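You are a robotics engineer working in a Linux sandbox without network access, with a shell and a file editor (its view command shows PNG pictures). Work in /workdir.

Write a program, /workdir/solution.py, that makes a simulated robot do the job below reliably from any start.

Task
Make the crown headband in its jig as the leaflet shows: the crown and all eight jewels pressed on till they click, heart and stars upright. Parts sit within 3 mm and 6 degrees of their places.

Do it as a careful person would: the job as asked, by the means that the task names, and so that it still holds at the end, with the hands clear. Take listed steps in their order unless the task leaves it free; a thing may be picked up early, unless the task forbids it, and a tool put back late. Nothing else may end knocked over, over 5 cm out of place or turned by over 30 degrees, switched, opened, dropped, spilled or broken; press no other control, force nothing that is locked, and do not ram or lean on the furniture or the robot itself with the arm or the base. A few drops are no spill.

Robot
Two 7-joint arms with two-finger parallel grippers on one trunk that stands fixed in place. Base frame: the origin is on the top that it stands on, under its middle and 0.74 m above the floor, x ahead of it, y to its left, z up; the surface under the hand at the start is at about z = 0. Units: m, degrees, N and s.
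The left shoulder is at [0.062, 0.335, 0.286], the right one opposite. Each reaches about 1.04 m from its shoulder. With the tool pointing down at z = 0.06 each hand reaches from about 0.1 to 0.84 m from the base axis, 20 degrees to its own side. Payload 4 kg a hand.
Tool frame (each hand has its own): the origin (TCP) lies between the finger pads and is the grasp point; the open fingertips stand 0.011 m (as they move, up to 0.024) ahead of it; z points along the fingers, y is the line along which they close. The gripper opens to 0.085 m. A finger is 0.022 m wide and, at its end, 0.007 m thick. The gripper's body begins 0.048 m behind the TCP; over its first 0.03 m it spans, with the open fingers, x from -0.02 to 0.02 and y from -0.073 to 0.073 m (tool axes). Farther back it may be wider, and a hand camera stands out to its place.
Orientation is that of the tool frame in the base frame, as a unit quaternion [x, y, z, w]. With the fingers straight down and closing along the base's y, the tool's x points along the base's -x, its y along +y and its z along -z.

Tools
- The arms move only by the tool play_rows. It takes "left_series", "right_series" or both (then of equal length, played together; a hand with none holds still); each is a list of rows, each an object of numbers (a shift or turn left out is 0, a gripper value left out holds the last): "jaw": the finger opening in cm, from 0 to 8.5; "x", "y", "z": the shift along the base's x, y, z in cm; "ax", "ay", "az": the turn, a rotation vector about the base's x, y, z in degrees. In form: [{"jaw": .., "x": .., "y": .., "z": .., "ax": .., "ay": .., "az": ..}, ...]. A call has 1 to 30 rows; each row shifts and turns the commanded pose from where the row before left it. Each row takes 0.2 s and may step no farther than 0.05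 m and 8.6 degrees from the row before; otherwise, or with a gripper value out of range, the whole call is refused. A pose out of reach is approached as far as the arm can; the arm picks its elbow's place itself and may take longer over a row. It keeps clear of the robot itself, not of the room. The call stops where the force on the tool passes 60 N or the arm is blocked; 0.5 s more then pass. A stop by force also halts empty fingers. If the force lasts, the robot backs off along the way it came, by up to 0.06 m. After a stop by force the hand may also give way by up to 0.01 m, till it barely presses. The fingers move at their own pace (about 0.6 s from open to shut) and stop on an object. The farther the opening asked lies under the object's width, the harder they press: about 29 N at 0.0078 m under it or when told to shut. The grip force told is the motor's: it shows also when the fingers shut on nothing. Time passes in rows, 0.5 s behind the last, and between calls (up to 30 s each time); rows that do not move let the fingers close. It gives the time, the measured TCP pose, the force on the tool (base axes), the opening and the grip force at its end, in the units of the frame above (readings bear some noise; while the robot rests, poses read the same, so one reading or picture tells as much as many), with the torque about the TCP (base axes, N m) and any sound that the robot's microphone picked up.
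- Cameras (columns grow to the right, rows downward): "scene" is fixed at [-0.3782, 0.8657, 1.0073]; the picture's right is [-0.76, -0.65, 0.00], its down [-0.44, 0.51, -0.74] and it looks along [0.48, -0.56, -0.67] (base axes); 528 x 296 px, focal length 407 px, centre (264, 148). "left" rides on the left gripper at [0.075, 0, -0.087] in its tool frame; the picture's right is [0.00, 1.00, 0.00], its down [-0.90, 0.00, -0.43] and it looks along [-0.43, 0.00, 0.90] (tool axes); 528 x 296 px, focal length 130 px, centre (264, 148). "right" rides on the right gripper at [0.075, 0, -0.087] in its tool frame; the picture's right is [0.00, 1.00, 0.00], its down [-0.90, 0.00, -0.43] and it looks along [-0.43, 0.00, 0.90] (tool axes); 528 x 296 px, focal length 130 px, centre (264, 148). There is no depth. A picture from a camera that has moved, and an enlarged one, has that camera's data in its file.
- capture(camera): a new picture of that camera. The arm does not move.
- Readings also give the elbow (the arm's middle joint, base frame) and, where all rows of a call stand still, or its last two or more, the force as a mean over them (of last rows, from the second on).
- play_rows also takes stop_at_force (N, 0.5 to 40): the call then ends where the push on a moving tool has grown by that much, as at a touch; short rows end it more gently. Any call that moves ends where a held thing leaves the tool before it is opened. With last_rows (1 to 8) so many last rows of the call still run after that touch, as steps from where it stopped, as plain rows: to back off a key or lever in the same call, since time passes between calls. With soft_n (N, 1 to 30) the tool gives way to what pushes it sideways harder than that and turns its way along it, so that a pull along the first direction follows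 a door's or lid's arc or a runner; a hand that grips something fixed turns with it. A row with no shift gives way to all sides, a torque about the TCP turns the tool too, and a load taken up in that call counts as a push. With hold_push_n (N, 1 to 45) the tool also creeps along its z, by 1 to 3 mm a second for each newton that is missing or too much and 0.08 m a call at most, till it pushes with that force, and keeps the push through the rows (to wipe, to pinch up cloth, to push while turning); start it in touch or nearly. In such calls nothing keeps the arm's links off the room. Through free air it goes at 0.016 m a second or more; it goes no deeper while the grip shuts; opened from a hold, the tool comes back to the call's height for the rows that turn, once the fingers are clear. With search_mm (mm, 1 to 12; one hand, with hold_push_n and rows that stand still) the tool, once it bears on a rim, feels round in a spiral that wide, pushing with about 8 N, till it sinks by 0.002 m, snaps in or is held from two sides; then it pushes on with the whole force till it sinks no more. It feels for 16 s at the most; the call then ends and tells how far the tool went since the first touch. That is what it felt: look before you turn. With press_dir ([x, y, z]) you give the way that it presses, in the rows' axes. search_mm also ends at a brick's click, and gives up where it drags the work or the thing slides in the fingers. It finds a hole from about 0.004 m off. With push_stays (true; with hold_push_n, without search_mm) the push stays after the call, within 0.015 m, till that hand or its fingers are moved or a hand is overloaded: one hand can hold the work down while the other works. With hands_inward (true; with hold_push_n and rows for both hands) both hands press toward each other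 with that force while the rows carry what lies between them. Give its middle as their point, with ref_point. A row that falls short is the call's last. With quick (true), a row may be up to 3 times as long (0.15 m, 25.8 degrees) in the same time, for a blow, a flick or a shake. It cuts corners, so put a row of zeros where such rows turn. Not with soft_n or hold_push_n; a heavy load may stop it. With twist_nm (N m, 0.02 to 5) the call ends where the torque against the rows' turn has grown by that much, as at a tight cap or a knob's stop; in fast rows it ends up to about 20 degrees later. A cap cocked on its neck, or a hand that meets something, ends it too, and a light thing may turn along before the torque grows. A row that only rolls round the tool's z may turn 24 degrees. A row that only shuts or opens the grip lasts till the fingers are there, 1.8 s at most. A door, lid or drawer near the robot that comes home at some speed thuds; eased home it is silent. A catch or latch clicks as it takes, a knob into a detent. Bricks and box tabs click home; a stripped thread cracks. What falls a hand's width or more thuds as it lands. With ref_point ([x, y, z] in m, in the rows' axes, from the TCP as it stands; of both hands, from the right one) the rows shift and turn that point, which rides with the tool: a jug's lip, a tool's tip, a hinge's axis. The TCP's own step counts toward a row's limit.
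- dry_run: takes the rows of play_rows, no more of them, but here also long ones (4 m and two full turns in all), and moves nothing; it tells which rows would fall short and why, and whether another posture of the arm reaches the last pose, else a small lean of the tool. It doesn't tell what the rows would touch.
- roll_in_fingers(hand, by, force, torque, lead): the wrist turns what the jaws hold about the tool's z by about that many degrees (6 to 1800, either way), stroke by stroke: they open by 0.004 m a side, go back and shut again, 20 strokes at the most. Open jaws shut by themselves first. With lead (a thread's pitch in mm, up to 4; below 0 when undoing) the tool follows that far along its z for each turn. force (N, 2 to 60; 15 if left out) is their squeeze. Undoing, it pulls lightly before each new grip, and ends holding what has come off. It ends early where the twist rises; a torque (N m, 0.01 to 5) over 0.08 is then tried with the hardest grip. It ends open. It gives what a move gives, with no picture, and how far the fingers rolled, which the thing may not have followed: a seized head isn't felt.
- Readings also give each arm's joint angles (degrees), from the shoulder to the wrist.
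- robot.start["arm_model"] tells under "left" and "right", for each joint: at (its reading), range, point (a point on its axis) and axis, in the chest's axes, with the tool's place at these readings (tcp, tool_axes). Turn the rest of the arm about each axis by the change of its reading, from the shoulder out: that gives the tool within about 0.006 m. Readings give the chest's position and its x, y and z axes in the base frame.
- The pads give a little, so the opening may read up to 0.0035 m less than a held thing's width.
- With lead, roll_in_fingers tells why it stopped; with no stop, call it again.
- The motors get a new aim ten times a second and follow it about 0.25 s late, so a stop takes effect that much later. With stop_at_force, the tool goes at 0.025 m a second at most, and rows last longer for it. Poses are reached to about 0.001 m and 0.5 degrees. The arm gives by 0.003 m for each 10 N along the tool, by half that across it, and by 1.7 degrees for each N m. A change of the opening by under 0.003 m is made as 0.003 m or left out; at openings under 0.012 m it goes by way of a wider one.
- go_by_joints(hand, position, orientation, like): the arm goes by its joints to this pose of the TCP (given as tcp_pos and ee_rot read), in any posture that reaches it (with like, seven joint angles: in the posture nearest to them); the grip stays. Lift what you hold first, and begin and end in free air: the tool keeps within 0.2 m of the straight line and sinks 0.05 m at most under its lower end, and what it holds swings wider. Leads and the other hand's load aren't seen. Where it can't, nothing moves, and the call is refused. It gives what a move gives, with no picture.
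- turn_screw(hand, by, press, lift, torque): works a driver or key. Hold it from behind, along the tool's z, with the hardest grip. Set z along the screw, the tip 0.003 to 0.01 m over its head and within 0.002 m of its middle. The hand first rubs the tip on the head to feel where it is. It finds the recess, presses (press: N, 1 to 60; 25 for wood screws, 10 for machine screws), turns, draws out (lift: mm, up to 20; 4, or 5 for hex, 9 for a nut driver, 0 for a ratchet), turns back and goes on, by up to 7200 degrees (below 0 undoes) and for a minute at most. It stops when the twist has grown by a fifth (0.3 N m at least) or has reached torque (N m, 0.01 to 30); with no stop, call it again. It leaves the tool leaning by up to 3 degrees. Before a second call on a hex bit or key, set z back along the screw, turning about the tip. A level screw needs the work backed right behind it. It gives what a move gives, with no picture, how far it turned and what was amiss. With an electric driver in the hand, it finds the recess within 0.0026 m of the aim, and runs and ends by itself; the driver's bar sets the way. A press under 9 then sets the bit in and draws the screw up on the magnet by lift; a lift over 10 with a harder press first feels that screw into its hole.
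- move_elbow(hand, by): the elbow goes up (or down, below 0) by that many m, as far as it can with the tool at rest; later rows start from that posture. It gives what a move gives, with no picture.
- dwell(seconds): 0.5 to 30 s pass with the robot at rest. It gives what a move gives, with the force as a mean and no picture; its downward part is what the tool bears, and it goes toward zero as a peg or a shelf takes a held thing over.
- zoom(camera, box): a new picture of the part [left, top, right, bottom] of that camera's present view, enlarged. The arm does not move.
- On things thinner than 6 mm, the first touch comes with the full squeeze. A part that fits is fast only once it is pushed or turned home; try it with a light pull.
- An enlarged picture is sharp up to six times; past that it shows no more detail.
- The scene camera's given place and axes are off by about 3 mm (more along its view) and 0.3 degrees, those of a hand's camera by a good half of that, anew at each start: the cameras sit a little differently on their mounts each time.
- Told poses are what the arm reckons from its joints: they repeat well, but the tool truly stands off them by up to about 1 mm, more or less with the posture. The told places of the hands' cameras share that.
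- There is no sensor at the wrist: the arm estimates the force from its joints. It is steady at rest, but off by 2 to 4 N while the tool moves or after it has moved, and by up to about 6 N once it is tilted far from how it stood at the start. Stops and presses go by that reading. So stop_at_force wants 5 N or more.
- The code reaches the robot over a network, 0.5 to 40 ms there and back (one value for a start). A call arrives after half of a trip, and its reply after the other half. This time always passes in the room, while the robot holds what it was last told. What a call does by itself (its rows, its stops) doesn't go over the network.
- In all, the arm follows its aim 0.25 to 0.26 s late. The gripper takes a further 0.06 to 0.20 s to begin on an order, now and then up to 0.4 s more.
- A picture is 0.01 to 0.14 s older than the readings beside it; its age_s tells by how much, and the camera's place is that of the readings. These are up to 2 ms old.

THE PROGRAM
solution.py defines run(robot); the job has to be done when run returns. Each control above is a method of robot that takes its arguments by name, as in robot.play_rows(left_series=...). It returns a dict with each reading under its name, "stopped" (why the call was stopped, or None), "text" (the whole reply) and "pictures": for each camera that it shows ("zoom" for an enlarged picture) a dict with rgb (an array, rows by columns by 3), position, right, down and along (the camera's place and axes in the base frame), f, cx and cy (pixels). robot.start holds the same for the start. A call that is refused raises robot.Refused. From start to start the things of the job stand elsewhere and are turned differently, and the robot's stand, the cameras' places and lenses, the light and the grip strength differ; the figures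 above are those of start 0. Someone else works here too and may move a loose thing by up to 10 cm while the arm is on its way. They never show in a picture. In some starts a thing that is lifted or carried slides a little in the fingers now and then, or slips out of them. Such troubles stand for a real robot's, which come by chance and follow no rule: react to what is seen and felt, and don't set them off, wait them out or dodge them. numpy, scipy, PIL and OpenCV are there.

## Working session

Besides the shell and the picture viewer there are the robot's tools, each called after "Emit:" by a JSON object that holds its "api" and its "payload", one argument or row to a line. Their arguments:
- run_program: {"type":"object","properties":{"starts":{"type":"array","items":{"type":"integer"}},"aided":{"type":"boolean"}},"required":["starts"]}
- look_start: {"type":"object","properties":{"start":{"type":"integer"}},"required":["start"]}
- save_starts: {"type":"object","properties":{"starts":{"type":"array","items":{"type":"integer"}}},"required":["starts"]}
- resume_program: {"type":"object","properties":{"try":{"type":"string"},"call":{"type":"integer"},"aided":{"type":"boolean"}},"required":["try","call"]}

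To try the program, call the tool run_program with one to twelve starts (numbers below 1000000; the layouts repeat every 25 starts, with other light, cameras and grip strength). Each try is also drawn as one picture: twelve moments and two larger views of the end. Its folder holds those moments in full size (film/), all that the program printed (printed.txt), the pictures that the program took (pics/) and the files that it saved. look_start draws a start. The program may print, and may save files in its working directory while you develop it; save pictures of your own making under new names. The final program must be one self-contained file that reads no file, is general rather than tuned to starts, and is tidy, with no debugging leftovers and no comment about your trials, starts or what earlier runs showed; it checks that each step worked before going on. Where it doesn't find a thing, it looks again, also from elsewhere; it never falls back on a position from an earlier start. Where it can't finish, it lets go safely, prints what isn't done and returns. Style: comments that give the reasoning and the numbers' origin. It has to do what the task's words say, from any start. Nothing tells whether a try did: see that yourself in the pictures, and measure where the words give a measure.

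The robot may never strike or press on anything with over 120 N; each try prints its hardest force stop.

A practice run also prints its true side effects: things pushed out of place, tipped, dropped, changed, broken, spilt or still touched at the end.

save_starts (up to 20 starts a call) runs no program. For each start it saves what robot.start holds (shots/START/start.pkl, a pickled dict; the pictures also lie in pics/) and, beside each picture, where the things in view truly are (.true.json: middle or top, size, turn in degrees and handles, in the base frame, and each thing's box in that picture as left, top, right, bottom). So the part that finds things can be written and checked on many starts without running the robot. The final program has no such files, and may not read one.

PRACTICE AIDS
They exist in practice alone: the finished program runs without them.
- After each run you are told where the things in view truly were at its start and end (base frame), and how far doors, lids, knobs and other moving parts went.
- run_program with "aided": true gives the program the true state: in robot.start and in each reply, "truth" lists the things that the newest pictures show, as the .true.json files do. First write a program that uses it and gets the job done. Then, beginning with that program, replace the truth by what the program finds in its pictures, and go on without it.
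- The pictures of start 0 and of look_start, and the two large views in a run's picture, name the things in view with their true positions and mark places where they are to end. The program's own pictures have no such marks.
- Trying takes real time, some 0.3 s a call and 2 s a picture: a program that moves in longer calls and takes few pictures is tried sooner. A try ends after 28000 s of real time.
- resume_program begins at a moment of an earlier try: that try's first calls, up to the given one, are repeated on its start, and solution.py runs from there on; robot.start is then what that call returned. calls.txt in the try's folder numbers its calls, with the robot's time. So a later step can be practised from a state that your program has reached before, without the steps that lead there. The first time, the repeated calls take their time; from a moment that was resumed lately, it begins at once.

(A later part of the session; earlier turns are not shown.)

```bash
cd /workdir && sed -n '331,$p' src/p5_job.py; cat my/dbg.py; cat my/drop2.py
```

```text
        The band has a millimetre of play in the jig, so each press shifts the crown a little;
        its height and tilt stay. Returns close pictures of the jewel that was set last.
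        """
        views, close = [], []
        for height in (NEAR + 0.01, HOVER):
            arm.move(raised(tool, height), opening=FULL_OPENING)
            views.append(arm.look_at(self.crown, 0.074, 0.05))
            close += [arm.look_at(self.crown @ place, 0.016, 0.016) for _, place in self.done[-1:]]
        level = flat(*self.crown[:3, 3], yaw_of(self.crown))
        crown, quality = fit_part(views, CROWN, level, 4 * MM, (3, 3, 0.15 if self.done else 0.4, 0.1, 0.1, 3), self.done)
        if quality < 0.5:
            raise Trouble('the crown was not made out on the jig')
        self.crown, self.measured_from = crown, (arm, tool)
        return close

    def seat(self, place):
        return self.tab @ CROWN_SEAT if place is None else self.crown @ place

    def is_measured(self, kind, arm, tool):
        return bool(self.measured_from) and self.measured_from[0] is arm and (
            kind is not CROWN or angle(self.measured_from[1], tool) < 90)

    def prepare(self, plan, place):
        """Have the seat measured by the arm that will fill it; True if the arm had to go there."""
        arm, tool = plan.arm, self.seat(place) @ plan.spin @ plan.hold
        self.take_over(arm, [plan.part @ plan.hold, tool])
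        if self.is_measured(plan.kind, arm, tool):
            return False
        if place is None:
            self.measure_tab(plan)
        else:
            self.travel(arm, raised(tool, HOVER))
            self.measure_crown(arm, tool)
        return True

    # ----- picking -----

    def sight(self, plan):
        """From above the part: a new wide picture, and the part's pose fitted in a close one."""
        arm, kind = plan.arm, plan.kind
        self.views, self.emptied = [arm.look_around()], []
        view = arm.look_at(plan.part, kind.radius + 0.025, kind.radius + 0.025)
        score, part = match_part(view, kind, plan.part, 0.03, self.seated())
        if score < 0.3:
            raise Trouble('the %s is no longer where it was seen' % kind.name)
        view = arm.look_at(part, kind.radius + 0.008, kind.radius + 0.008)
        if kind is CROWN:
            fits = [fit_part([view], kind, T, 9 * MM, (10, 10, 12, 12, 12, 6)) for T in (part, plan.part)]
        else:
            # A jewel that has slipped out may lie on the jig or on the crown; its apparent size tells.
            starts = [match_part(view, kind, at_height(part, z, view), 0.005)[1] for z in (kind.rest_z, 0.024, 0.036)]
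            fits = [fit_part([view], kind, T, 2.5 * MM, (5, 5, 3, 0.3, 0.3, 10)) for T in starts]
        part, quality = max(fits, key=lambda fit: fit[1] + 0.1 * (fit is fits[0]))
        if quality < 0.4:
            raise Trouble('the %s was not made out' % kind.name)
        return part, view

    @staticmethod
    def feel_height(plan, view):
        """Pictures give a jewel's height to 3 mm only, so the open fingertips feel for what it stands on."""
        arm = plan.arm
        if arm.touch_down((plan.part @ plan.hold)[2, 3] - TIP_GAP, (2.5, 5)):
            plan.part = at_height(plan.part, lowest_corner(arm.tool, arm.opening) + SETTING, view)
        arm.move(raised(arm.aim, (plan.part @ plan.hold - arm.aim)[2, 3]))

    def pick(self, kind, rough, place):
        """Take the part. Returns the plan, with hold as the part really sits in the fingers."""
        plan = self.choose(kind, rough, self.seat(place))
        for _ in range(3):
            self.prepare(plan, place)
            arm = plan.arm
            self.travel(arm, raised(plan.part @ plan.hold, HOVER))
            part, view = self.sight(plan)
            plan = self.choose(kind, part, self.seat(place), view if kind is CROWN else None)
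            if plan.arm is arm and not self.prepare(plan, place):
                break
        if angle(arm.aim, plan.part @ plan.hold) > 20:
            self.travel(arm, raised(plan.part @ plan.hold, HOVER))
        # Two more looks, the last with the fingers round the part: it may have been moved meanwhile.
        views, tilt = [view], 10 if kind is CROWN else 0.3
        for height, reach in ((NEAR, 4 * MM), (0 if kind is CROWN else 2.5 * MM, 1.5 * MM)):
            goal = plan.part @ shift(z=height) @ plan.hold
            if height == NEAR:
                arm.move(goal, opening=plan.open)
            else:
                free = arm.move(goal, 0.005, stop_at_force=TOUCH)
                if distance(arm.tool, goal) > (3 if free else 1.5) * MM:
                    raise Trouble('something is in the way of the hand at the ' + kind.name)
            views.append(arm.look_at(plan.part, kind.radius + 0.005, kind.radius + 0.005))
            plan.part, _ = fit_part(views, kind, plan.part, reach, (5, 5, 5, tilt, tilt, 10))
            if fit_part(views[-1:], kind, plan.part, 1 * MM, (0.3,) * 6)[1] < 0.35:
                self.views = []
                raise Trouble('the %s has moved' % kind.name)
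        if kind is not CROWN:
            self.feel_height(plan, views[-1])
        goal = plan.part @ plan.hold
        if distance(arm.aim, goal) > 0.7 * MM:
            arm.move(goal, 0.002, stop_at_force=TOUCH)
        arm.grip(plan.shut)
        self.holding, self.emptied, self.gripped = plan, [hull_of(kind, plan.part)], True
        if kind is not CROWN and kind not in self.lost:
            self.vacant.append(plan.part @ shift(z=-SETTING))
        if abs(arm.opening - plan.grip.width) > 2.5 * MM:
            raise Trouble('the fingers did not close squarely on the ' + kind.name)
        plan.hold, plan.held_at = inv(plan.part) @ arm.tool, arm.opening
        self.check_hold(plan, lifted=False)
        return plan

    @staticmethod
    def check_opening(plan):
        if abs(plan.arm.opening - plan.held_at) > (4 if plan.kind is CROWN else 1.2) * MM:
            raise Trouble('the %s has slipped in the fingers, or out of them' % plan.kind.name)

    def check_hold(self, plan, lifted=True):
        """Measure how the part sits in the fingers now."""
        arm, kind = plan.arm, plan.kind
        self.check_opening(plan)
        guess = arm.tool @ inv(plan.hold)
        if kind is CROWN:
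            views = [arm.look_at(guess @ shift(x), 0.04, 0.05) for x in (-0.036, 0.036)]
            part, quality = fit_part(views, kind, guess, 4 * MM, (3,) * 6)
        else:
            # A jewel's apparent size changes with the light, so one picture gives only its line of sight.
            # On the ground its height is known; once lifted, it slides along the fingers, if at all.
            views = [arm.look_at(guess, 0.016, 0.016)]
            part, quality = fit_part(views, kind, guess, 2.5 * MM, (2, 2, 2, 0.2, 0.2, 8))
            part = onto_plane(part, guess[:3, 3], arm.tool[:3, 0] if lifted else guess[:3, 2], views[0])
        if quality < 0.35:
            raise Trouble('the %s was not made out in the fingers' % kind.name)
        plan.hold = inv(part) @ views[0].tool

    # ----- standing a fallen jewel up -----

    def leaning(self, arm, spots):
        """Each (spot, lean, cost, joints) in which the tool can lean with its tips at one of these level frames."""
        crown = np.c_[apply(self.crown, CROWN_OUTLINE.points[::8]), np.full(len(CROWN_OUTLINE.points[::8]), SETTING + STONE)]
        ways = []
        for spot, lean in product(spots, TIPPING_LEANS):
            T = spot @ turn('y', lean) @ DOWN @ shift(z=-0.025)
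            if (s := self.strain(arm, T)) and gap_between(arm.body(T, s[1], HAND_BALLS[2:]), crown) > 4 * MM:
                ways.append((spot, lean, s[0] + 0.1 * abs(lean) + self.penalty(T), s[1]))
        return ways

    def choose_tipping(self, kind, part, view):
        """A plan to take a fallen jewel, and the tool's pose in which to set it down further upright.

        A jewel falls onto its base once it tilts by under 54 degrees, so 35 are aimed for. One that
        is upside down takes two goes. It is set on the jig's block or where a jewel was taken from.
        """
        if tilt_of(part) > 170:
            yaws = [yaw_of(part @ turn('z', a + grip.angle)) for grip in kind.grips for a in range(0, 360, kind.symmetry)]
        else:
            yaws = [np.degrees(np.arctan2(part[1, 2], part[0, 2]))]
        spots = [flat(*T[:3, 3], yaw) for T in [self.tab @ BLOCK] + self.vacant[-2:] for yaw in range(0, 360, 15)]
        downs, ways = {arm: self.leaning(arm, spots) for arm in self.arms}, []
        for yaw in {round(yaw + flip) % 360 for yaw in yaws for flip in (0, 180)}:
            frame = flat(*part[:3, 3], yaw)
            corners = apply(inv(frame) @ part, kind.solid.setting)[..., :2].reshape(-1, 2)
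            grip = Grip([cv2.convexHull(np.float32(corners / MM))[:, 0]], 0)
            if not self.fingers_fit(frame, grip.width):
                continue
            base = 20 * self.clutter(view, frame @ grip.frame, grip.width)
            for arm in self.arms:
                for _, first, cost_1, joints_1 in self.leaning(arm, [frame]):
                    left = {last: tilt_of(turn('y', last - first) @ inv(frame) @ part) for last in TIPPING_LEANS}
                    ways += [(base + cost_1 + cost_2 + 1.5 * max(35, left[last]) + np.abs(joints_1 - joints_2).sum() / 80,
                              arm, frame, grip, first, spot, last) for spot, last, cost_2, joints_2 in downs[arm]]
        for _, arm, frame, grip, first, spot, last in sorted(ways, key=lambda way: way[0]):
            hold = tool_on_fallen(grip, kind.solid.height(part), first, last)
            down = spot @ turn('y', last - first) @ hold
            if self.strain(arm, frame @ hold) and self.strain(arm, down):
                self.plan = Plan(kind, arm, grip, hold, frame, None)
                return self.plan, down
        raise Trouble('neither arm can take the fallen ' + kind.name)

    @staticmethod
    def clutter(view, frame, width):
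        """The share of the ground under the open fingers that doesn't look like the rest of it."""
        colours = view.sample(view.rgb, view.project(under_fingers(frame, width))[None])[0]
        return (np.abs(colours - np.median(colours, axis=0)).max(axis=1) > 30).mean()

    def tip_up(self, kind, part, view):
        """Take a fallen jewel with a leaning hand and set it on the tray with the hand leaning the other way."""
        plan, down = self.choose_tipping(kind, part, view)
        arm, height = plan.arm, kind.solid.height(part)
        self.take_over(arm, [plan.part @ plan.hold, down])
        self.travel(arm, raised(plan.part @ plan.hold, 0.05))
        score, seen, second = self.match_fallen(kind, part)
        if score < 0.3 or tilt_of(inv(part) @ seen) > 45:
            raise Trouble('the fallen %s was not made out' % kind.name)
        # It may lie on the table, the tray, the jig or the crown: two lines of sight tell which, and touch the rest.
        plan.part[:3, 3] = seen[:3, 3]
        plan.part = at_height(plan.part, np.clip(crossing([(part, view), (seen, second)])[2], height, 0.03 + height), second)
        goal = plan.part @ plan.hold
        goal = raised(goal, plan.part[2, 3] - height - lowest_corner(goal, plan.open))  # the tips on the ground
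        arm.move(raised(goal, 0.025), opening=plan.open)
        if not arm.move(raised(goal, 5 * MM), 0.005, stop_at_force=TOUCH):
            raise Trouble('something is in the way of the hand at the fallen ' + kind.name)
        if arm.touch_down(goal[2, 3], np.arange(-2.5, 10, 2.5)):
            plan.part = at_height(plan.part, lowest_corner(arm.tool, arm.opening) + height, second)
        arm.move(raised(arm.aim, (plan.part @ plan.hold - arm.aim)[2, 3] + 1 * MM))
        arm.move(plan.part @ plan.hold, 0.003, stop_at_force=TOUCH)
        arm.grip(plan.shut)
        self.holding, self.gripped, plan.held_at = plan, True, arm.opening
        if abs(arm.opening - plan.grip.width) > 4 * MM:
            raise Trouble('the fingers did not close on the fallen ' + kind.name)
        arm.move(raised(arm.aim, CARRY_Z + 0.01), 0.01)
        # Whichever is lower will meet the tray: the jewel or a corner of the fingertips.
        middle = down @ inv(plan.hold)
        lowest = min(middle[2, 3] - kind.solid.height(middle @ inv(plan.part) @ part), lowest_corner(down, plan.grip.width))
        down = raised(down, middle[2, 3] - lowest)
        self.travel(arm, raised(down, CARRY_Z), plan.hand())
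        arm.move(raised(down, 5 * MM), 0.008, stop_at_force=TOUCH)
        arm.touch_down(down[2, 3], np.arange(-1.5, 7, 1.5))
        arm.move(raised(arm.aim, (arm.tool - arm.aim)[2, 3]))
        arm.grip(plan.open)
        self.holding, self.views, self.lost[kind] = None, [], arm.tool
        arm.move(raised(arm.aim, CARRY_Z), 0.006)
        arm.grip(FULL_OPENING)

    # ----- setting -----

    @staticmethod
    def line_up(arm, home):
        """Come down over home; returns the aim that gets there. The joints stick by up to a millimetre."""
        aim = home
        for height in (11, 9, 7.5, 6.5):
            arm.move(raised(aim, height * MM), 0.003)
            miss = (home - arm.tool)[:3, 3] * (1, 1, 0)
            if np.linalg.norm(miss) < 0.25 * MM:
                break
            aim = pose(0.8 * miss) @ aim
        return aim

    @staticmethod
    def press(arm, home, entered):
        """Push down toward home till it clicks; returns how far over home the tool came to rest.

        The arm is a spring of 1.4 to 3 N/mm, so aiming deeper raises the push. A part that is held
        up higher than entered has missed, and a firm push would only tip it in the fingers.
        """
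        idle, start = arm.force[2], max(-3, (home - arm.aim)[2, 3] / MM)
        for depth in np.r_[start:3:1.5, 3:30:2.5] * MM:
            arm.move(raised(home, -depth), 0.0015)
            rest = (arm.tool - home)[2, 3]
            if arm.clicked or arm.force[2] - idle > FIRM or (rest > entered and rest + depth > 2.5 * MM):
                break
        # Ease off, or the tool would plunge to its aim when the fingers let go.
        arm.move(raised(home, rest), 0.005)
        return rest

    def push_on_top(self, arm, spot):
        """A part that has entered but gave way in the grip is pushed home with the shut fingertips."""
        # If the tool leans by 3 degrees or more, the lower edge of the tips has to do the pushing.
        edge = np.clip(20 * arm.aim[2, 0], -1, 1) * (PAD_WIDTH / 2 - 1 * MM)
        home = pose(spot, arm.aim[:3, :3]) @ shift(edge, 0, -tip_ahead(0))
        arm.move(raised(arm.aim, 0.035), 0.01)
        arm.grip(0)
        arm.move(raised(home, 0.01), 0.01)
        self.press(arm, home, np.inf)

    def place(self, plan, place):
        """Carry the part to its seat, press it home and let go."""
        arm, kind = plan.arm, plan.kind
        seat = self.seat(place) @ plan.spin
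        height = CARRY_Z + kind.thick + (PEGS if kind is CROWN else 0)
        arm.move(raised(arm.aim, max(0.02, height - plan.part[2, 3])), 0.01)
        self.check_opening(plan)
        self.travel(arm, raised(seat @ plan.hold, height - seat[2, 3]), plan.hand())
        # A pin has entered once it is over half way in. After a miss, the felt height of its top tells that better.
        pin = PEGS if kind is CROWN else STUD
        entered, misses, arm.clicked = 0.45 * pin, [], False
        for offset in SEARCH:
            arm.move(raised(seat @ plan.hold, 0.016), 0.008)
            self.check_hold(plan)
            rest = self.press(arm, self.line_up(arm, seat @ plan.hold @ shift(*offset * MM)), entered)
            self.measured_from = None
            if arm.clicked or rest < entered:
                break
            misses.append(rest)
            entered = max(misses) - 0.4 * pin
        else:
            raise Trouble('the %s does not go into its place' % kind.name)
        arm.grip(plan.open)
        self.holding = None
        for _ in range(2):
            if not arm.clicked:
                self.push_on_top(arm, apply(seat, BETWEEN_PEGS if kind is CROWN else (0, 0, STONE)))
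        if not arm.clicked:
            self.views = []
            raise Trouble('the %s did not click' % kind.name)
        if place is None:
            self.crown = seat
        else:
            self.done.append((kind, place))

    def inspect(self, plan, place):
        """Rise from a part that has clicked and see that it sits in its place."""
        arm, kind, tool = plan.arm, plan.kind, plan.arm.aim
        arm.move(raised(tool, 0.016), 0.008)
        close = self.measure_crown(arm, tool)
        if place is None:
            seat, part = self.seat(place), self.crown
        else:
            seat = self.seat(place) @ plan.spin
            if match_part(close[0], kind, seat, 0.005)[0] < 0.3:
                self.done.pop()
                raise Trouble('the %s is not on the crown' % kind.name)
            part, _ = fit_part(close, kind, seat, 2.5 * MM, (3, 3, 0.5, 0.2, 0.2, 8))
        if distance(part, seat) > 3 * MM or (kind.symmetry > 36 and angle(part, seat) > 6):
            print('The %s has clicked, but does not look straight.' % kind.name)

    def let_go(self):
        """After trouble: set down what is held where it was taken, open the fingers and rise."""
        arm, plan, self.holding = self.arm, self.holding, None
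        if plan and arm.opening > plan.grip.width - 6 * MM:
            goal = plan.part @ plan.hold
            if distance(arm.aim, goal) > 0.01:
                arm.move(arm.lifted(arm.aim, goal[2, 3] + CARRY_Z), 0.01)
                try:
                    self.travel(arm, raised(goal, CARRY_Z), plan.hand())
                except (Trouble, self.robot.Refused):
                    goal = raised(arm.aim, goal[2, 3] - arm.aim[2, 3])
                arm.move(raised(goal, -1 * MM), 0.005, stop_at_force=TOUCH)
        if plan:
            arm.grip(plan.open)
            self.views = []
        arm.move(arm.lifted(arm.aim, 0.12), 0.01)
        arm.grip(FULL_OPENING)

    def attach(self, kind, place):
        """Put one part on, trying again after trouble; returns whether it is on."""
        last_seen, self.failed, count, searches = self.tab, [], len(self.done), 0
        for attempt in range(ATTEMPTS):
            self.plan, self.gripped = None, False
            try:
                part, fallen = self.locate(kind, last_seen, attempt > 0)
                if part is None:
                    searches += 1
                    raise Trouble('no %s is to be seen' % kind.name)
                last_seen = part
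                if fallen:
                    self.tip_up(kind, part, fallen)
                else:
                    plan = self.pick(kind, part, place)
                    self.place(plan, place)
                    self.inspect(plan, place)
            except (Trouble, self.robot.Refused) as trouble:
                print('Trouble:', trouble)
                if self.gripped and kind is not CROWN:
                    self.lost[kind] = self.arm.tool
                if self.plan:
                    self.failed.append(self.plan.part @ self.plan.hold)
                self.let_go()
            if self.crown is not None if place is None else len(self.done) > count:
                return True
            if searches == 2:
                break
        return False


def run(robot):
    job = Job(robot)
    to_do = [(CROWN, None)] + [(kind, shift(x * MM, y * MM, SETTING)) for kind, (x, y) in STEPS]
    try:
        job.survey()
        while to_do and job.attach(*to_do[0]):
            to_do.pop(0)
    except (Trouble, robot.Refused) as trouble:
        print('Trouble:', trouble)
    job.arm.move(job.arm.lifted(job.arm.aim, 0.18))
    if to_do:
        print('Not done:', ', '.join(kind.name for kind, _ in to_do))
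    else:
        print('The crown and all eight jewels have clicked into their places.')

# ---- debugging wrappers (not part of the final program) ----
import pickle, sys, time
np.set_printoptions(suppress=True, linewidth=200, precision=2)
NOISE = ('left_', 'right_', 'chest', 't:', 'left joints', 'right joints', 'head pan', 'hardest press', 'stops so far')
LOG = open('log.txt', 'w'); FITS = []
def P(*a): print(*a, file=LOG, flush=True)
def show(T): return f"{(T[:3,3]*1000).round(1)} yaw {yaw_of(T):.1f} tilt {min(tilt_of(T),180-tilt_of(T)):.1f}"
def diff(A, B):
    D = inv(B) @ A
    return f"{(D[:3,3]*1000).round(2)} {Rotation.from_matrix(D[:3,:3]).as_rotvec(degrees=True).round(2)}"
def slim(v): return dict(rgb=(v.rgb.clip(0, 255) + .5).astype(np.uint8), frame=v.frame, tool=v.tool, opening=v.opening, f=v.f, centre=v.centre)
_fit = fit_part
def fit_part(views, kind, guess, reach, leeway, *a):
    T, q = _fit(views, kind, guess, reach, leeway, *a); who = sys._getframe(1).f_code.co_name
    P(f'   fit#{len(FITS)} {who} {kind.name[:6]} n={len(views)} q={q:.2f} d={diff(T, guess)} | {show(T)}')
    for v in views:
        if not hasattr(v, 'slim'): v.slim = slim(v)
    FITS.append((who, kind.name, [v.slim for v in views], guess, reach, leeway, T, q))
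    return T, q
_match = match_part
def match_part(view, kind, guess, spread, *a):
    s, T = _match(view, kind, guess, spread, *a); P(f'   match {s:.2f} {show(T)}'); return s, T
_play = Arm.play
def play(self, rows, **o):
    ok = _play(self, rows, **o); t = self.reply['text']
    who = sys._getframe(2).f_code.co_name
    if who == 'press': P(f'      aim {self.aim[2,3]*1000:.1f} at {(self.tool[:3,3]*1000).round(1)} F {self.force} w {self.opening*1000:.1f}', 'SNAP' if 'heard' in t else '')
    extra = [l for l in t.split('\n') if not l.startswith(NOISE) and 'heard: snap' != l.strip()]
    if extra or (who != 'press' and 'heard' in t): P('   !!', who, self.reply['t'], [l[:150] for l in t.split('\n') if not l.startswith(NOISE)])
    return ok
Arm.play = play
def _wrap(name, fmt):
    f = getattr(Job, name)
    def g(self, *a, **k):
        try: r = f(self, *a, **k)
        except Exception as e:
            if name in ('pick', 'place', 'locate', 'survey', 'let_go', 'inspect', 'tip_up'): P(' TROUBLE', name, repr(e)[:200], f"t={self.arm.reply['t']}")
            raise
        P(fmt(self, r, *a)); return r
    setattr(Job, name, g)
_wrap('survey', lambda s, r: f'survey leaflet {show(s.leaflet)} tab {show(s.tab)} mounts {[diff(a.mount, CAMERA) for a in s.arms]}')
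_wrap('locate', lambda s, r, k, *a: f'== {k.name} t={s.arm.reply["t"]} {None if r[0] is None else show(r[0])} {"FALLEN" if r[1] else ""}')
_wrap('choose_tipping', lambda s, r, *a: f'  tipping {r[0].arm.side} w {r[0].grip.width*1000:.1f} take {show(r[0].part @ r[0].hold)} down {show(r[1])}')
_wrap('tip_up', lambda s, r, *a: f'  tipped part {show(s.plan.part)} held {s.plan.held_at*1000:.1f} t={s.arm.reply["t"]}')
_ms = match_solid
def match_solid(view, kind, guess, spread, *a):
    s, T = _ms(view, kind, guess, spread, *a); P(f'   solid#{len(FITS)} {s:.2f} {(T[:3,3]*1000).round(1)} tilt {tilt_of(T):.0f} spread {spread}')
    FITS.append(('solid', kind.name, [slim(view)], guess, spread, a, T, s)); return s, T
_wrap('choose', lambda s, r, *a: f'  plan {r.arm.side} across {r.kind.grips.index(r.grip)} tool {show(r.part @ r.hold)} spin {yaw_of(r.spin):.0f} gap {[round(s.room.clearance(r.arm.body(T, r.arm.joints_for(T))) * 1000) for T in (r.part @ r.hold, a[2] @ r.spin @ r.hold)]}')
_wrap('measure_tab', lambda s, r, *a: f'  tab {show(s.tab)}')
_wrap('pick', lambda s, r, *a: f'  picked w {r.arm.opening*1000:.1f}/{r.grip.width*1000:.1f} grip {r.arm.reply[r.arm.side + "_grip_force"]}')
_wrap('place', lambda s, r, *a: f'  placed t={s.arm.reply["t"]}')
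_wrap('let_go', lambda s, r, *a: f'  let go')
_swing = Arm.swing_to
def swing_to(self, goal):
    go = self.robot.go_by_joints
    def spy(**k):
        r = go(**k)
        if r['stopped'] or 'heard' in r['text']: P('   !! swing', r['t'], r[self.side + '_tcp_pos'], [l[:150] for l in r['text'].split('\n') if not l.startswith(NOISE)])
        return r
    class R:
        def __getattr__(s, n): return spy if n == 'go_by_joints' else getattr(real, n)
    real, self.robot = self.robot, R()
    try: return _swing(self, goal)
    finally: self.robot = real
Arm.swing_to = swing_to
_press = Job.press
_line = Job.line_up; HOME = [None]
def line_up(arm, home):
    HOME[0] = home; return _line(arm, home)
def press(arm, aim, *a):
    home = HOME[0] if HOME[0] is not None else arm.tool; HOME[0] = None
    P(f'    home {(home[:3,3]*1000).round(1)} q {arm.joints}'); r = _press(arm, aim, *a); P(f'    PRESS {arm.clicked} {((arm.tool-home)[:3,3]*1000).round(1)}'); return r
Job.press = staticmethod(press); Job.line_up = staticmethod(line_up)
_feel = Job.feel_height
def feel_height(plan, view):
    z = plan.part[2, 3]; _feel(plan, view); P(f'   felt {plan.part[2,3]*1000:.1f} (seen {z*1000:.1f}) tool over goal {(plan.arm.tool - plan.part @ plan.hold)[2,3]*1000:.1f}')
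Job.feel_height = staticmethod(feel_height)
_run = run
def run(robot):
    try: _run(robot)
    finally: pickle.dump(FITS, open('fits.pkl', 'wb'))

# ---- practice harness: let jewels fall from the fingers during the carry ----
RNG = [None]; DROPPED = set()
_travel = Job.travel
def truth_of(job, kind):
    out = []
    for side in ('left', 'right'):
        r = job.robot.capture(camera=side); tr = r.get('truth', []); tr = tr['things'] if isinstance(tr, dict) else tr
        out += [(tuple(t['centre']), t['tilt']) for t in tr if kind.name in t['name']]
    return sorted(set(out))
def travel(self, arm, goal, hand=HAND_BALLS):
    if RNG[0] is None: RNG[0] = np.random.default_rng(int(self.robot.start['pictures']['left']['rgb'].sum()) % 100000 + SEED)
    rng, plan = RNG[0], self.holding
    if plan and plan.kind is not CROWN and plan.spin is not None and len(self.done) not in DROPPED:
        DROPPED.add(len(self.done))
        if rng.uniform() < PDROP:
            T = arm.aim.copy(); T[:2, 3] += rng.uniform(0, 0.9) * (goal - T)[:2, 3]; T[2, 3] += rng.uniform(0, 0.01)
            for lean in rng.permutation([-25, 25]).tolist() + [0]:
                if (s := self.strain(arm, T @ turn('y', lean))) and s[0] < 20: T = T @ turn('y', lean); break
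            _travel(self, arm, T, hand)
            arm.play([{'jaw': 4.0, 'x': float(rng.uniform(-.6, .6)), 'y': float(rng.uniform(-.6, .6))}] * 2); arm.aim = arm.tool
            arm.grip(plan.shut); P('DROP at', show(arm.tool), truth_of(self, plan.kind))
            raise Trouble('the hand was stopped on its way')
    return _travel(self, arm, goal, hand)
Job.travel = travel
_tip = Job.tip_up
def tip_up(self, kind, *a):
    P('  TRUTH before', truth_of(self, kind))
    try: return _tip(self, kind, *a)
    finally: P('  TRUTH after', truth_of(self, kind))
Job.tip_up = tip_up
SEED, PDROP = 0, 0.5
```

```bash
cd /workdir && ls; ls runs 2>/dev/null | tail -20; cat my/rl.py; for k in 1 9 16 23; do echo "=== $k"; python3 my/rl.py 026_start$k 170 | grep -v "^   match\|fit#\|plan \|felt\|home\|PRESS\|picked" | head -70; done
```

```text
__pycache__
build.sh
my
pics
runs
shots
solution.py
src
src_v24
start0
024_start121
024_start122
024_start123
024_start124
024_start125
024_start126
024_start127
025_start1
025_start121
025_start14
025_start17
025_start2
025_start9
026_start1
026_start16
026_start23
026_start9
027_start23
028_start1
028_start14
import sys,re
L=open(f'/workdir/runs/{sys.argv[1]}/log.txt').read().split('\n'); on=False; nsq=0
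for l in L:
    if l.startswith('DROP'): on=True
    if on and not l.startswith(('      aim','    home','   fit#','   match','    PRESS')):
        if 'spread 0.042' in l and float(l.split()[1])<.3: nsq+=1; continue
        if nsq: print(f'   ({nsq} squares)'); nsq=0
        if 'spread 0.025' in l: continue
        print(l[:int(sys.argv[2]) if sys.argv[2:] else 200])
    if l.startswith('  placed'): on=False
=== 1
DROP at [ 315.6 -388.6   86.4] yaw -57.9 tilt 31.0 [((0.352, -0.392, 0.006), 180), ((0.449, -0.435, 0.01), 0)]
 TROUBLE place Trouble('the hand was stopped on its way') t=163.0
  let go
   (4 squares)
   solid#37 0.60 [ 353.9 -392.1   12.3] tilt 180 spread 0.042
   solid#39 0.52 [ 354.5 -392.    12.3] tilt 180 spread 0.007
== blue star t=177.2 [ 354.5 -392.    12.3] yaw 48.0 tilt 0.0 FALLEN
  TRUTH before [((0.352, -0.392, 0.006), 180), ((0.449, -0.435, 0.01), 0)]
  tipping left w 20.4 take [ 342.8 -388.    31.6] yaw 156.0 tilt 30.0 down [ 420.1 -479.9   17. ] yaw -105.0 tilt 58.0
   solid#41 0.43 [ 350.6 -389.4   12.3] tilt 180 spread 0.007
  tipped part [ 353.9 -390.8    8.9] yaw -24.0 tilt 0.0 held 20.9 t=221.9
  TRUTH after [((0.413, -0.498, 0.014), 90), ((0.449, -0.435, 0.01), 0)]
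   (3 squares)
   solid#45 0.52 [ 411.6 -496.7   12.3] tilt 90 spread 0.042
   solid#47 0.53 [ 411.8 -496.3   12.3] tilt 90 spread 0.007
== blue star t=236.5 [ 411.8 -496.3   12.3] yaw -10.0 tilt 90.0 FALLEN
  TRUTH before [((0.413, -0.498, 0.014), 90), ((0.449, -0.435, 0.01), 0)]
  tipping right w 21.5 take [ 408.5 -515.4   24.4] yaw 80.0 tilt 58.0 down [ 380.  -559.6   26.9] yaw 120.0 tilt 0.0
   solid#49 0.64 [ 412.2 -496.8   12.3] tilt 90 spread 0.007
  tipped part [ 412.1 -497.    13. ] yaw -100.0 tilt 0.0 held 22.0 t=277.6
  TRUTH after [((0.381, -0.558, 0.01), 0), ((0.451, -0.435, 0.01), 0)]
   solid#50 0.55 [ 379.6 -558.6   12.3] tilt 0 spread 0.042
   solid#52 0.59 [ 379.8 -558.    12.3] tilt 0 spread 0.007
== blue star t=282.8 [ 379.8 -558.    12.3] yaw 30.0 tilt 0.0 
  placed t=318.1
DROP at [ 355.3 -335.2   82. ] yaw -60.1 tilt 24.9 [((0.27, -0.256, 0.033), 0), ((0.399, -0.371, 0.008), 90)]
 TROUBLE place Trouble('the hand was stopped on its way') t=344.1
  let go
   (21 squares)
   solid#96 0.48 [ 400.5 -373.3   12.3] tilt 90 spread 0.007
== blue star t=394.7 [ 400.5 -373.3   12.3] yaw 180.0 tilt 90.0 FALLEN
  TRUTH before [((0.27, -0.256, 0.033), 0), ((0.399, -0.371, 0.008), 90)]
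  tipping left w 21.5 take [ 400.5 -358.8   30.2] yaw -90.0 tilt 30.0 down [ 243.8 -321.2   40.2] yaw 45.0 tilt 30.0
   solid#98 0.52 [ 399.3 -372.9   12.3] tilt 90 spread 0.007
  tipped part [ 399.3 -372.8   10.4] yaw 90.0 tilt 0.0 held 22.4 t=438.1
  TRUTH after [((0.237, -0.328, 0.024), 0), ((0.27, -0.256, 0.033), 0)]
   solid#99 0.65 [ 233.  -326.9   12.3] tilt 0 spread 0.042
   solid#101 0.58 [ 231.2 -326.9   12.3] tilt 0 spread 0.007
== blue star t=450.9 [ 231.2 -326.9   12.3] yaw 30.0 tilt 0.0 
  placed t=527.9
DROP at [ 341.4 -274.6   88. ] yaw 16.4 tilt 24.9 [((0.305, -0.359, 0.018), 0)]
 TROUBLE place Trouble('the hand was stopped on its way') t=564.0
  let go
   solid#127 0.39 [ 295.  -369.6   12.3] tilt 90 spread 0.042
   solid#129 0.69 [ 303.5 -359.8   12.3] tilt 0 spread 0.007
== purple round jewel t=573.1 [ 303.5 -359.8   12.3] yaw 24.0 tilt 0.0 
   !! pick 580.0 ["stopped in row 7 (right hand): the force on the tool changed by as much as was asked; the commanded pose now lies on the row's line, as far along as t"
 TROUBLE pick Trouble('something is in the way of the hand at the purple round jewel') t=580.0
  let go
   (2 squares)
   solid#137 0.59 [ 303.1 -361.3   12.3] tilt 0 spread 0.042
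   solid#139 0.66 [ 303.1 -359.7   12.3] tilt 0 spread 0.007
== purple round jewel t=592.4 [ 303.1 -359.7   12.3] yaw 24.0 tilt 0.0 
   !! pick 600.2 ["stopped in row 7 (right hand): the force on the tool changed by as much as was asked; the commanded pose now lies on the row's line, as far along as t"
 TROUBLE pick Trouble('something is in the way of the hand at the purple round jewel') t=600.2
  let go
   (1 squares)
   solid#146 0.62 [ 302.8 -360.7   12.3] tilt 0 spread 0.042
   solid#148 0.69 [ 303.4 -358.8   12.3] tilt 0 spread 0.007
== purple round jewel t=611.4 [ 303.4 -358.8   12.3] yaw 24.0 tilt 0.0 
   !! pick 621.3 ["stopped in row 7 (right hand): the force on the tool changed by as much as was asked; the commanded pose now lies on the row's line, as far along as t"
 TROUBLE pick Trouble('something is in the way of the hand at the purple round jewel') t=621.3
  let go
   (2 squares)
   solid#156 0.62 [ 303.2 -362.2   12.3] tilt 0 spread 0.042
   solid#158 0.65 [ 303.7 -360.5   12.3] tilt 0 spread 0.007
== purple round jewel t=633.8 [ 303.7 -360.5   12.3] yaw 24.0 tilt 0.0 
   !! pick 645.0 ["stopped in row 7 (right hand): the force on the tool changed by as much as was asked; the commanded pose now lies on the row's line, as far along as t"
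 TROUBLE pick Trouble('something is in the way of the hand at the purple round jewel') t=645.0
  let go
=== 9
DROP at [ 309.8 -384.4   88. ] yaw -74.0 tilt 31.0 [((0.332, -0.459, 0.01), 0), ((0.423, -0.378, 0.006), 180)]
 TROUBLE place Trouble('the hand was stopped on its way') t=189.4
  let go
   (6 squares)
   solid#37 0.48 [ 332.3 -460.3   12.3] tilt 0 spread 0.042
   solid#39 0.57 [ 332.8 -461.1   12.3] tilt 0 spread 0.007
== blue star t=206.3 [ 332.8 -461.1   12.3] yaw 66.0 tilt 0.0 
  placed t=237.4
DROP at [ 324.  -402.9   81.5] yaw -65.8 tilt 25.2 [((0.269, -0.255, 0.033), 0), ((0.34, -0.407, 0.006), 180)]
 TROUBLE place Trouble('the hand was stopped on its way') t=430.5
  let go
   (3 squares)
   solid#81 0.60 [ 341.1 -407.6   12.3] tilt 180 spread 0.042
   solid#83 0.54 [ 341.2 -408.2   12.3] tilt 180 spread 0.007
== blue star t=444.2 [ 341.2 -408.2   12.3] yaw 36.0 tilt 0.0 FALLEN
  TRUTH before [((0.269, -0.255, 0.033), 0), ((0.34, -0.407, 0.006), 180)]
  tipping left w 20.4 take [ 344.  -396.2   31.6] yaw 72.0 tilt 30.0 down [ 387.2 -569.1   16.8] yaw -60.0 tilt 58.0
   solid#85 0.38 [ 341.9 -403.5   12.3] tilt 180 spread 0.007
  tipped part [ 340.6 -407.6    8.3] yaw -108.0 tilt 0.0 held 20.9 t=492.0
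  TRUTH after [((0.269, -0.255, 0.033), 0), ((0.396, -0.589, 0.012), 90)]
   (3 squares)
   solid#89 0.49 [ 393.2 -588.2   12.3] tilt 90 spread 0.042
   solid#91 0.50 [ 392.5 -587.7   12.3] tilt 90 spread 0.007
== blue star t=506.6 [ 392.5 -587.7   12.3] yaw 30.0 tilt 90.0 FALLEN
  TRUTH before [((0.269, -0.255, 0.033), 0), ((0.396, -0.589, 0.012), 90)]
  tipping right w 21.5 take [ 399.7 -600.3   30.2] yaw -60.0 tilt 30.0 down [ 395.7 -594.2   25.4] yaw 90.0 tilt 30.0
   solid#93 0.70 [ 392.8 -587.5   12.3] tilt 90 spread 0.007
  tipped part [ 393.1 -588.1   12.8] yaw 120.0 tilt 0.0 held 21.5 t=547.9
  TRUTH after [((0.269, -0.255, 0.033), 0), ((0.396, -0.586, 0.01), 0)]
   (3 squares)
   solid#97 0.60 [ 395.3 -586.9   12.3] tilt 0 spread 0.042
   solid#99 0.64 [ 395.4 -586.4   12.3] tilt 0 spread 0.007
== blue star t=557.0 [ 395.4 -586.4   12.3] yaw 36.0 tilt 0.0 
  placed t=589.3
DROP at [ 349.8 -394.5   82.1] yaw 44.9 tilt 24.8 [((0.349, -0.571, 0.01), 0), ((0.415, -0.367, 0.006), 180)]
 TROUBLE place Trouble('the hand was stopped on its way') t=650.4
  let go
   (8 squares)
   solid#138 0.32 [ 338.2 -292.4   12.3] tilt 180 spread 0.042
   solid#140 0.25 [ 318.7 -267.3   12.3] tilt 90 spread 0.007
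   solid#141 0.68 [ 413.9 -367.4   12.3] tilt 180 spread 0.042
   solid#143 0.43 [ 413.7 -367.    12.3] tilt 180 spread 0.007
== pink round jewel t=682.1 [ 413.7 -367.    12.3] yaw 6.0 tilt 0.0 FALLEN
  TRUTH before [((0.415, -0.367, 0.006), 180)]
  tipping right w 14.6 take [ 415.  -379.3   31.7] yaw -84.0 tilt 30.0 down [ 406.3 -558.1   17. ] yaw 75.0 tilt 58.0
   solid#145 0.46 [ 414.9 -373.9   12.3] tilt 141 spread 0.007
 TROUBLE tip_up Refused('it found no way there; nothing moved') t=706.5
  TRUTH after [((0.414, -0.368, 0.071), 180)]
  let go
   (2 squares)
   solid#148 0.67 [ 415.4 -368.7   12.3] tilt 180 spread 0.042
   solid#150 0.60 [ 415.4 -368.7   12.3] tilt 180 spread 0.007
== pink round jewel t=727.6 [ 415.4 -368.7   12.3] yaw 6.0 tilt 0.0 FALLEN
  TRUTH before [((0.349, -0.571, 0.01), 0), ((0.414, -0.367, 0.006), 180)]
  tipping right w 14.6 take [ 423.7 -377.9   31.7] yaw -48.0 tilt 30.0 down [ 424.7 -526.4   17. ] yaw -135.0 tilt 58.0
   solid#152 0.46 [ 417.9 -372.    12.3] tilt 141 spread 0.007
  tipped part [ 414.3 -368.2    7.5] yaw 132.0 tilt 0.0 held 14.8 t=769.6
  TRUTH after [((0.349, -0.571, 0.01), 0), ((0.409, -0.538, 0.011), 90)]
   (2 squares)
   solid#155 0.58 [ 409.7 -537.7   12.3] tilt 90 spread 0.042
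   solid#157 0.56 [ 410.1 -537.3   12.3] tilt 90 spread 0.007
== pink round jewel t=779.0 [ 410.1 -537.3   12.3] yaw -50.0 tilt 90.0 FALLEN
  TRUTH before [((0.349, -0.571, 0.01), 0), ((0.409, -0.538, 0.011), 90)]
  tipping right w 15.4 take [ 401.3 -544.7   32.2] yaw 40.0 tilt 30.0 down [ 373.4 -486.9   23.8] yaw -120.0 tilt 30.0
   solid#159 0.56 [ 409.3 -537.    12.3] tilt 90 spread 0.007
  tipped part [ 409.3 -537.    11.1] yaw -140.0 tilt 0.0 held 15.7 t=835.0
  TRUTH after [((0.349, -0.571, 0.01), 0), ((0.379, -0.478, 0.01), 0)]
   solid#160 0.65 [ 378.8 -480.2   12.3] tilt 0 spread 0.042
   solid#162 0.69 [ 379.  -480.6   12.3] tilt 0 spread 0.007
== pink round jewel t=842.1 [ 379.  -480.6   12.3] yaw 30.0 tilt 0.0 
=== 16
DROP at [191.3  -2.4  87.8] yaw -67.5 tilt 25.1 [((0.146, -0.028, 0.008), 90)]
 TROUBLE place Trouble('the hand was stopped on its way') t=104.7
  let go
   (3 squares)
   solid#21 0.45 [140.2   1.4  12.3] tilt 180 spread 0.042
   solid#23 0.66 [144.9 -26.   12.3] tilt 90 spread 0.007
== red heart t=134.0 [144.9 -26.   12.3] yaw 70.0 tilt 90.0 FALLEN
  TRUTH before [((0.146, -0.028, 0.008), 90)]
  tipping left w 21.7 take [158.8 -29.3  30.4] yaw -20.0 tilt 30.0 down [ 167.4 -125.5   25.7] yaw 180.0 tilt 30.0
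   solid#25 0.69 [147.  -27.2  12.3] tilt 90 spread 0.007
   !! tip_up 157.4 ['stopped in row 3 (left hand): the held thing left the tool; the commanded pose is now the measured one']
 TROUBLE tip_up Trouble('the fingers did not close on the fallen red heart') t=157.4
  TRUTH after [((0.141, -0.022, 0.009), 87), ((0.141, -0.021, 0.009), 88)]
  let go
   (1 squares)
   solid#27 0.30 [-86.4 -28.7  12.3] tilt 90 spread 0.042
   solid#28 0.44 [139.  -18.   12.3] tilt 90 spread 0.042
   solid#30 0.48 [140.  -18.9  12.3] tilt 90 spread 0.007
== red heart t=194.0 [140.  -18.9  12.3] yaw 90.0 tilt 90.0 FALLEN
  TRUTH before [((0.141, -0.02, 0.008), 90)]
  tipping right w 21.7 take [154.1 -17.2  30.4] yaw 180.0 tilt 30.0 down [ 167.1 -121.    25.7] yaw 30.0 tilt 30.0
   solid#32 0.57 [139.2 -20.5  12.3] tilt 90 spread 0.007
 TROUBLE tip_up Trouble('the fingers did not close on the fallen red heart') t=223.9
  TRUTH after [((0.128, -0.018, 0.009), 88)]
  let go
   (3 squares)
   solid#36 0.42 [124.4 -18.1  12.3] tilt 90 spread 0.042
   solid#38 0.43 [140.7   2.1  12.3] tilt 180 spread 0.007
== red heart t=264.0 [140.7   2.1  12.3] yaw -138.0 tilt 0.0 FALLEN
  TRUTH before [((0.127, -0.018, 0.009), 88)]
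  tipping left w 21.1 take [150.6   9.5  31.5] yaw 42.0 tilt 30.0 down [ 176.7 -117.9   17.3] yaw -165.0 tilt 58.0
   solid#40 0.31 [126.6 -18.1  12.3] tilt 90 spread 0.007
 TROUBLE tip_up Trouble('the fallen red heart was not made out') t=278.9
  TRUTH after [((0.127, -0.018, 0.009), 88)]
  let go
   (3 squares)
   solid#44 0.43 [140.    1.8  12.3] tilt 180 spread 0.042
   solid#46 0.38 [124.8 -17.8  12.3] tilt 90 spread 0.007
== red heart t=312.1 [124.8 -17.8  12.3] yaw 110.0 tilt 90.0 FALLEN
  TRUTH before [((0.127, -0.018, 0.009), 88)]
  tipping right w 21.7 take [137.5 -11.4  30.4] yaw 20.0 tilt 30.0 down [145.2  96.4  39.1] yaw 165.0 tilt 30.0
   solid#48 0.39 [136.6 -15.1  12.3] tilt 0 spread 0.007
 TROUBLE tip_up Trouble('the fallen red heart was not made out') t=325.6
  TRUTH after [((0.127, -0.018, 0.009), 88)]
  let go
   (3 squares)
   solid#52 0.47 [124.1 -15.8  12.3] tilt 90 spread 0.042
   solid#54 0.42 [140.    1.7  12.3] tilt 180 spread 0.007
== red heart t=360.5 [140.    1.7  12.3] yaw -132.0 tilt 0.0 FALLEN
  TRUTH before [((0.127, -0.018, 0.009), 88)]
  tipping left w 21.6 take [140.1 -10.7  31.5] yaw -81.0 tilt 30.0 down [ 176.5 -117.2   17.3] yaw -165.0 tilt 58.0
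   solid#56 0.37 [124.6 -16.1  12.3] tilt 90 spread 0.007
 TROUBLE tip_up Trouble('the fallen red heart was not made out') t=376.4
  TRUTH after [((0.127, -0.018, 0.009), 88)]
  let go
   (2 squares)
   solid#59 0.49 [123.9 -17.9  12.3] tilt 90 spread 0.042
   solid#61 0.48 [139.9   0.4  12.3] tilt 180 spread 0.007
== red heart t=406.5 [139.9   0.4  12.3] yaw -138.0 tilt 0.0 FALLEN
  TRUTH before [((0.127, -0.018, 0.009), 88)]
  tipping left w 21.6 take [152.3   0.3  31.5] yaw -9.0 tilt 30.0 down [ 177.4 -120.8   17.3] yaw -165.0 tilt 58.0
   solid#63 0.33 [140.1   5.7  12.3] tilt 180 spread 0.007
   !! tip_up 423.2 ["stopped in row 6 (left hand): the force on the tool changed by as much as was asked; the commanded pose now lies on the row's line, as far along as t
 TROUBLE tip_up Trouble('something is in the way of the hand at the fallen red heart') t=423.2
  TRUTH after [((0.127, -0.018, 0.009), 88)]
  let go
   (3 squares)
   solid#67 0.49 [138.7   0.7  12.3] tilt 180 spread 0.042
   solid#69 0.42 [140.6   1.5  12.3] tilt 180 spread 0.007
== red heart t=452.8 [140.6   1.5  12.3] yaw -138.0 tilt 0.0 FALLEN
=== 23
DROP at [ 314.8 -432.8   90.3] yaw 57.3 tilt 30.8 [((0.344, -0.474, 0.01), 180)]
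 TROUBLE place Trouble('the hand was stopped on its way') t=120.9
  let go
   (3 squares)
   solid#21 0.37 [ 345.3 -473.6   12.3] tilt 180 spread 0.042
   solid#23 0.53 [ 345.3 -474.    12.3] tilt 180 spread 0.007
== red heart t=148.9 [ 345.3 -474.    12.3] yaw 96.0 tilt 0.0 FALLEN
  TRUTH before [((0.344, -0.474, 0.01), 180)]
  tipping left w 21.1 take [ 342.9 -461.9   31.5] yaw 96.0 tilt 30.0 down [ 332.8 -476.3   17.1] yaw -75.0 tilt 58.0
   solid#25 0.50 [ 344.9 -474.    12.3] tilt 180 spread 0.007
 TROUBLE tip_up Refused('it found no way there; nothing moved') t=183.2
  TRUTH after [((0.343, -0.474, 0.075), 179)]
  let go
   (2 squares)
   solid#28 0.60 [ 344.3 -474.5   12.3] tilt 180 spread 0.042
   solid#30 0.64 [ 344.3 -474.5   12.3] tilt 180 spread 0.007
== red heart t=222.1 [ 344.3 -474.5   12.3] yaw 96.0 tilt 0.0 FALLEN
  TRUTH before [((0.343, -0.474, 0.01), 180)]
  tipping left w 21.1 take [ 341.8 -462.4   31.5] yaw 96.0 tilt 30.0 down [ 332.8 -476.3   17.1] yaw -75.0 tilt 58.0
   solid#32 0.50 [ 344.3 -474.5   12.3] tilt 180 spread 0.007
 TROUBLE tip_up Refused('it found no way there; nothing moved') t=256.9
  TRUTH after [((0.343, -0.474, 0.075), 179)]
  let go
   (2 squares)
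   solid#35 0.63 [ 343.9 -474.6   12.3] tilt 180 spread 0.042
   solid#37 0.63 [ 344.3 -474.8   12.3] tilt 180 spread 0.007
== red heart t=296.1 [ 344.3 -474.8   12.3] yaw 96.0 tilt 0.0 FALLEN
  TRUTH before [((0.343, -0.474, 0.01), 180)]
  tipping left w 21.1 take [ 341.6 -460.5   30. ] yaw -84.0 tilt 45.0 down [ 207.6 -280.3   36.4] yaw 75.0 tilt 30.0
   solid#39 0.75 [ 344.2 -474.4   12.3] tilt 180 spread 0.007
   !! swing 330.8 [0.3213, -0.4388, 0.0953] ['stopped (left hand): the held thing left the tool; the commanded pose is now the measured one']
 TROUBLE tip_up Trouble('the hand was stopped on its way') t=331.5
  TRUTH after [((0.342, -0.568, 0.01), 180)]
  let go
   (1 squares)
   solid#41 0.37 [ 339.8 -569.7   12.3] tilt 180 spread 0.042
   solid#43 0.63 [ 341.  -570.3   12.3] tilt 180 spread 0.007
== red heart t=353.0 [ 341.  -570.3   12.3] yaw -12.0 tilt 0.0 FALLEN
  TRUTH before [((0.342, -0.568, 0.01), 180)]
  tipping right w 21.6 take [ 353.4 -562.6   30. ] yaw -141.0 tilt 45.0 down [ 349.9 -493.    22.8] yaw -0.0 tilt 30.0
   solid#45 0.70 [ 341.6 -569.8   12.3] tilt 180 spread 0.007
  tipped part [ 341.5 -569.8   11.8] yaw 39.0 tilt 0.0 held 21.8 t=407.6
  TRUTH after [((0.317, -0.489, 0.01), 180)]
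   solid#46 0.57 [ 318.1 -489.3   12.3] tilt 180 spread 0.042
   solid#48 0.59 [ 318.5 -489.5   12.3] tilt 180 spread 0.007
== red heart t=417.4 [ 318.5 -489.5   12.3] yaw 96.0 tilt 0.0 FALLEN
  TRUTH before [((0.317, -0.489, 0.01), 180)]
  tipping left w 21.1 take [ 315.8 -475.2   30. ] yaw -84.0 tilt 45.0 down [ 207.6 -280.3   36.4] yaw 75.0 tilt 30.0
   solid#50 0.74 [ 318.  -489.2   12.3] tilt 180 spread 0.007
  tipped part [ 318.  -489.2   12.2] yaw 96.0 tilt 0.0 held 21.5 t=474.2
  TRUTH after [((0.211, -0.294, 0.026), 90)]
   solid#51 0.30 [ 252.8 -510.1   12.3] tilt 90 spread 0.042
   (1 squares)
   solid#53 0.38 [ 205.6 -295.6   12.3] tilt 90 spread 0.042
   solid#55 0.41 [ 203.9 -295.2   12.3] tilt 90 spread 0.007
== red heart t=495.2 [ 203.9 -295.2   12.3] yaw -20.0 tilt 90.0 FALLEN
  TRUTH before [((0.211, -0.294, 0.026), 90)]
  tipping left w 21.7 take [ 200.6 -299.3   35.1] yaw -110.0 tilt 0.0 down [ 330.6 -479.1   20.5] yaw -75.0 tilt 58.0
   solid#57 0.44 [ 213.  -282.7   12.3] tilt 90 spread 0.007
  tipped part [ 209.5 -290.5   26.9] yaw 70.0 tilt 0.0 held 22.6 t=549.1
  TRUTH after [((0.335, -0.489, 0.01), 0)]
   (3 squares)
   solid#61 0.62 [ 334.6 -489.4   12.3] tilt 0 spread 0.042
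   solid#63 0.66 [ 334.8 -489.    12.3] tilt 0 spread 0.007
== red heart t=578.4 [ 334.8 -489.    12.3] yaw 48.0 tilt 0.0 
  placed t=620.5
DROP at [ 328.9 -402.3   83.5] yaw -63.6 tilt 34.0 [((0.234, -0.22, 0.033), 0), ((0.399, -0.312, 0.006), 0)]
 TROUBLE place Trouble('the hand was stopped on its way') t=693.4
  let go
   (11 squares)
```

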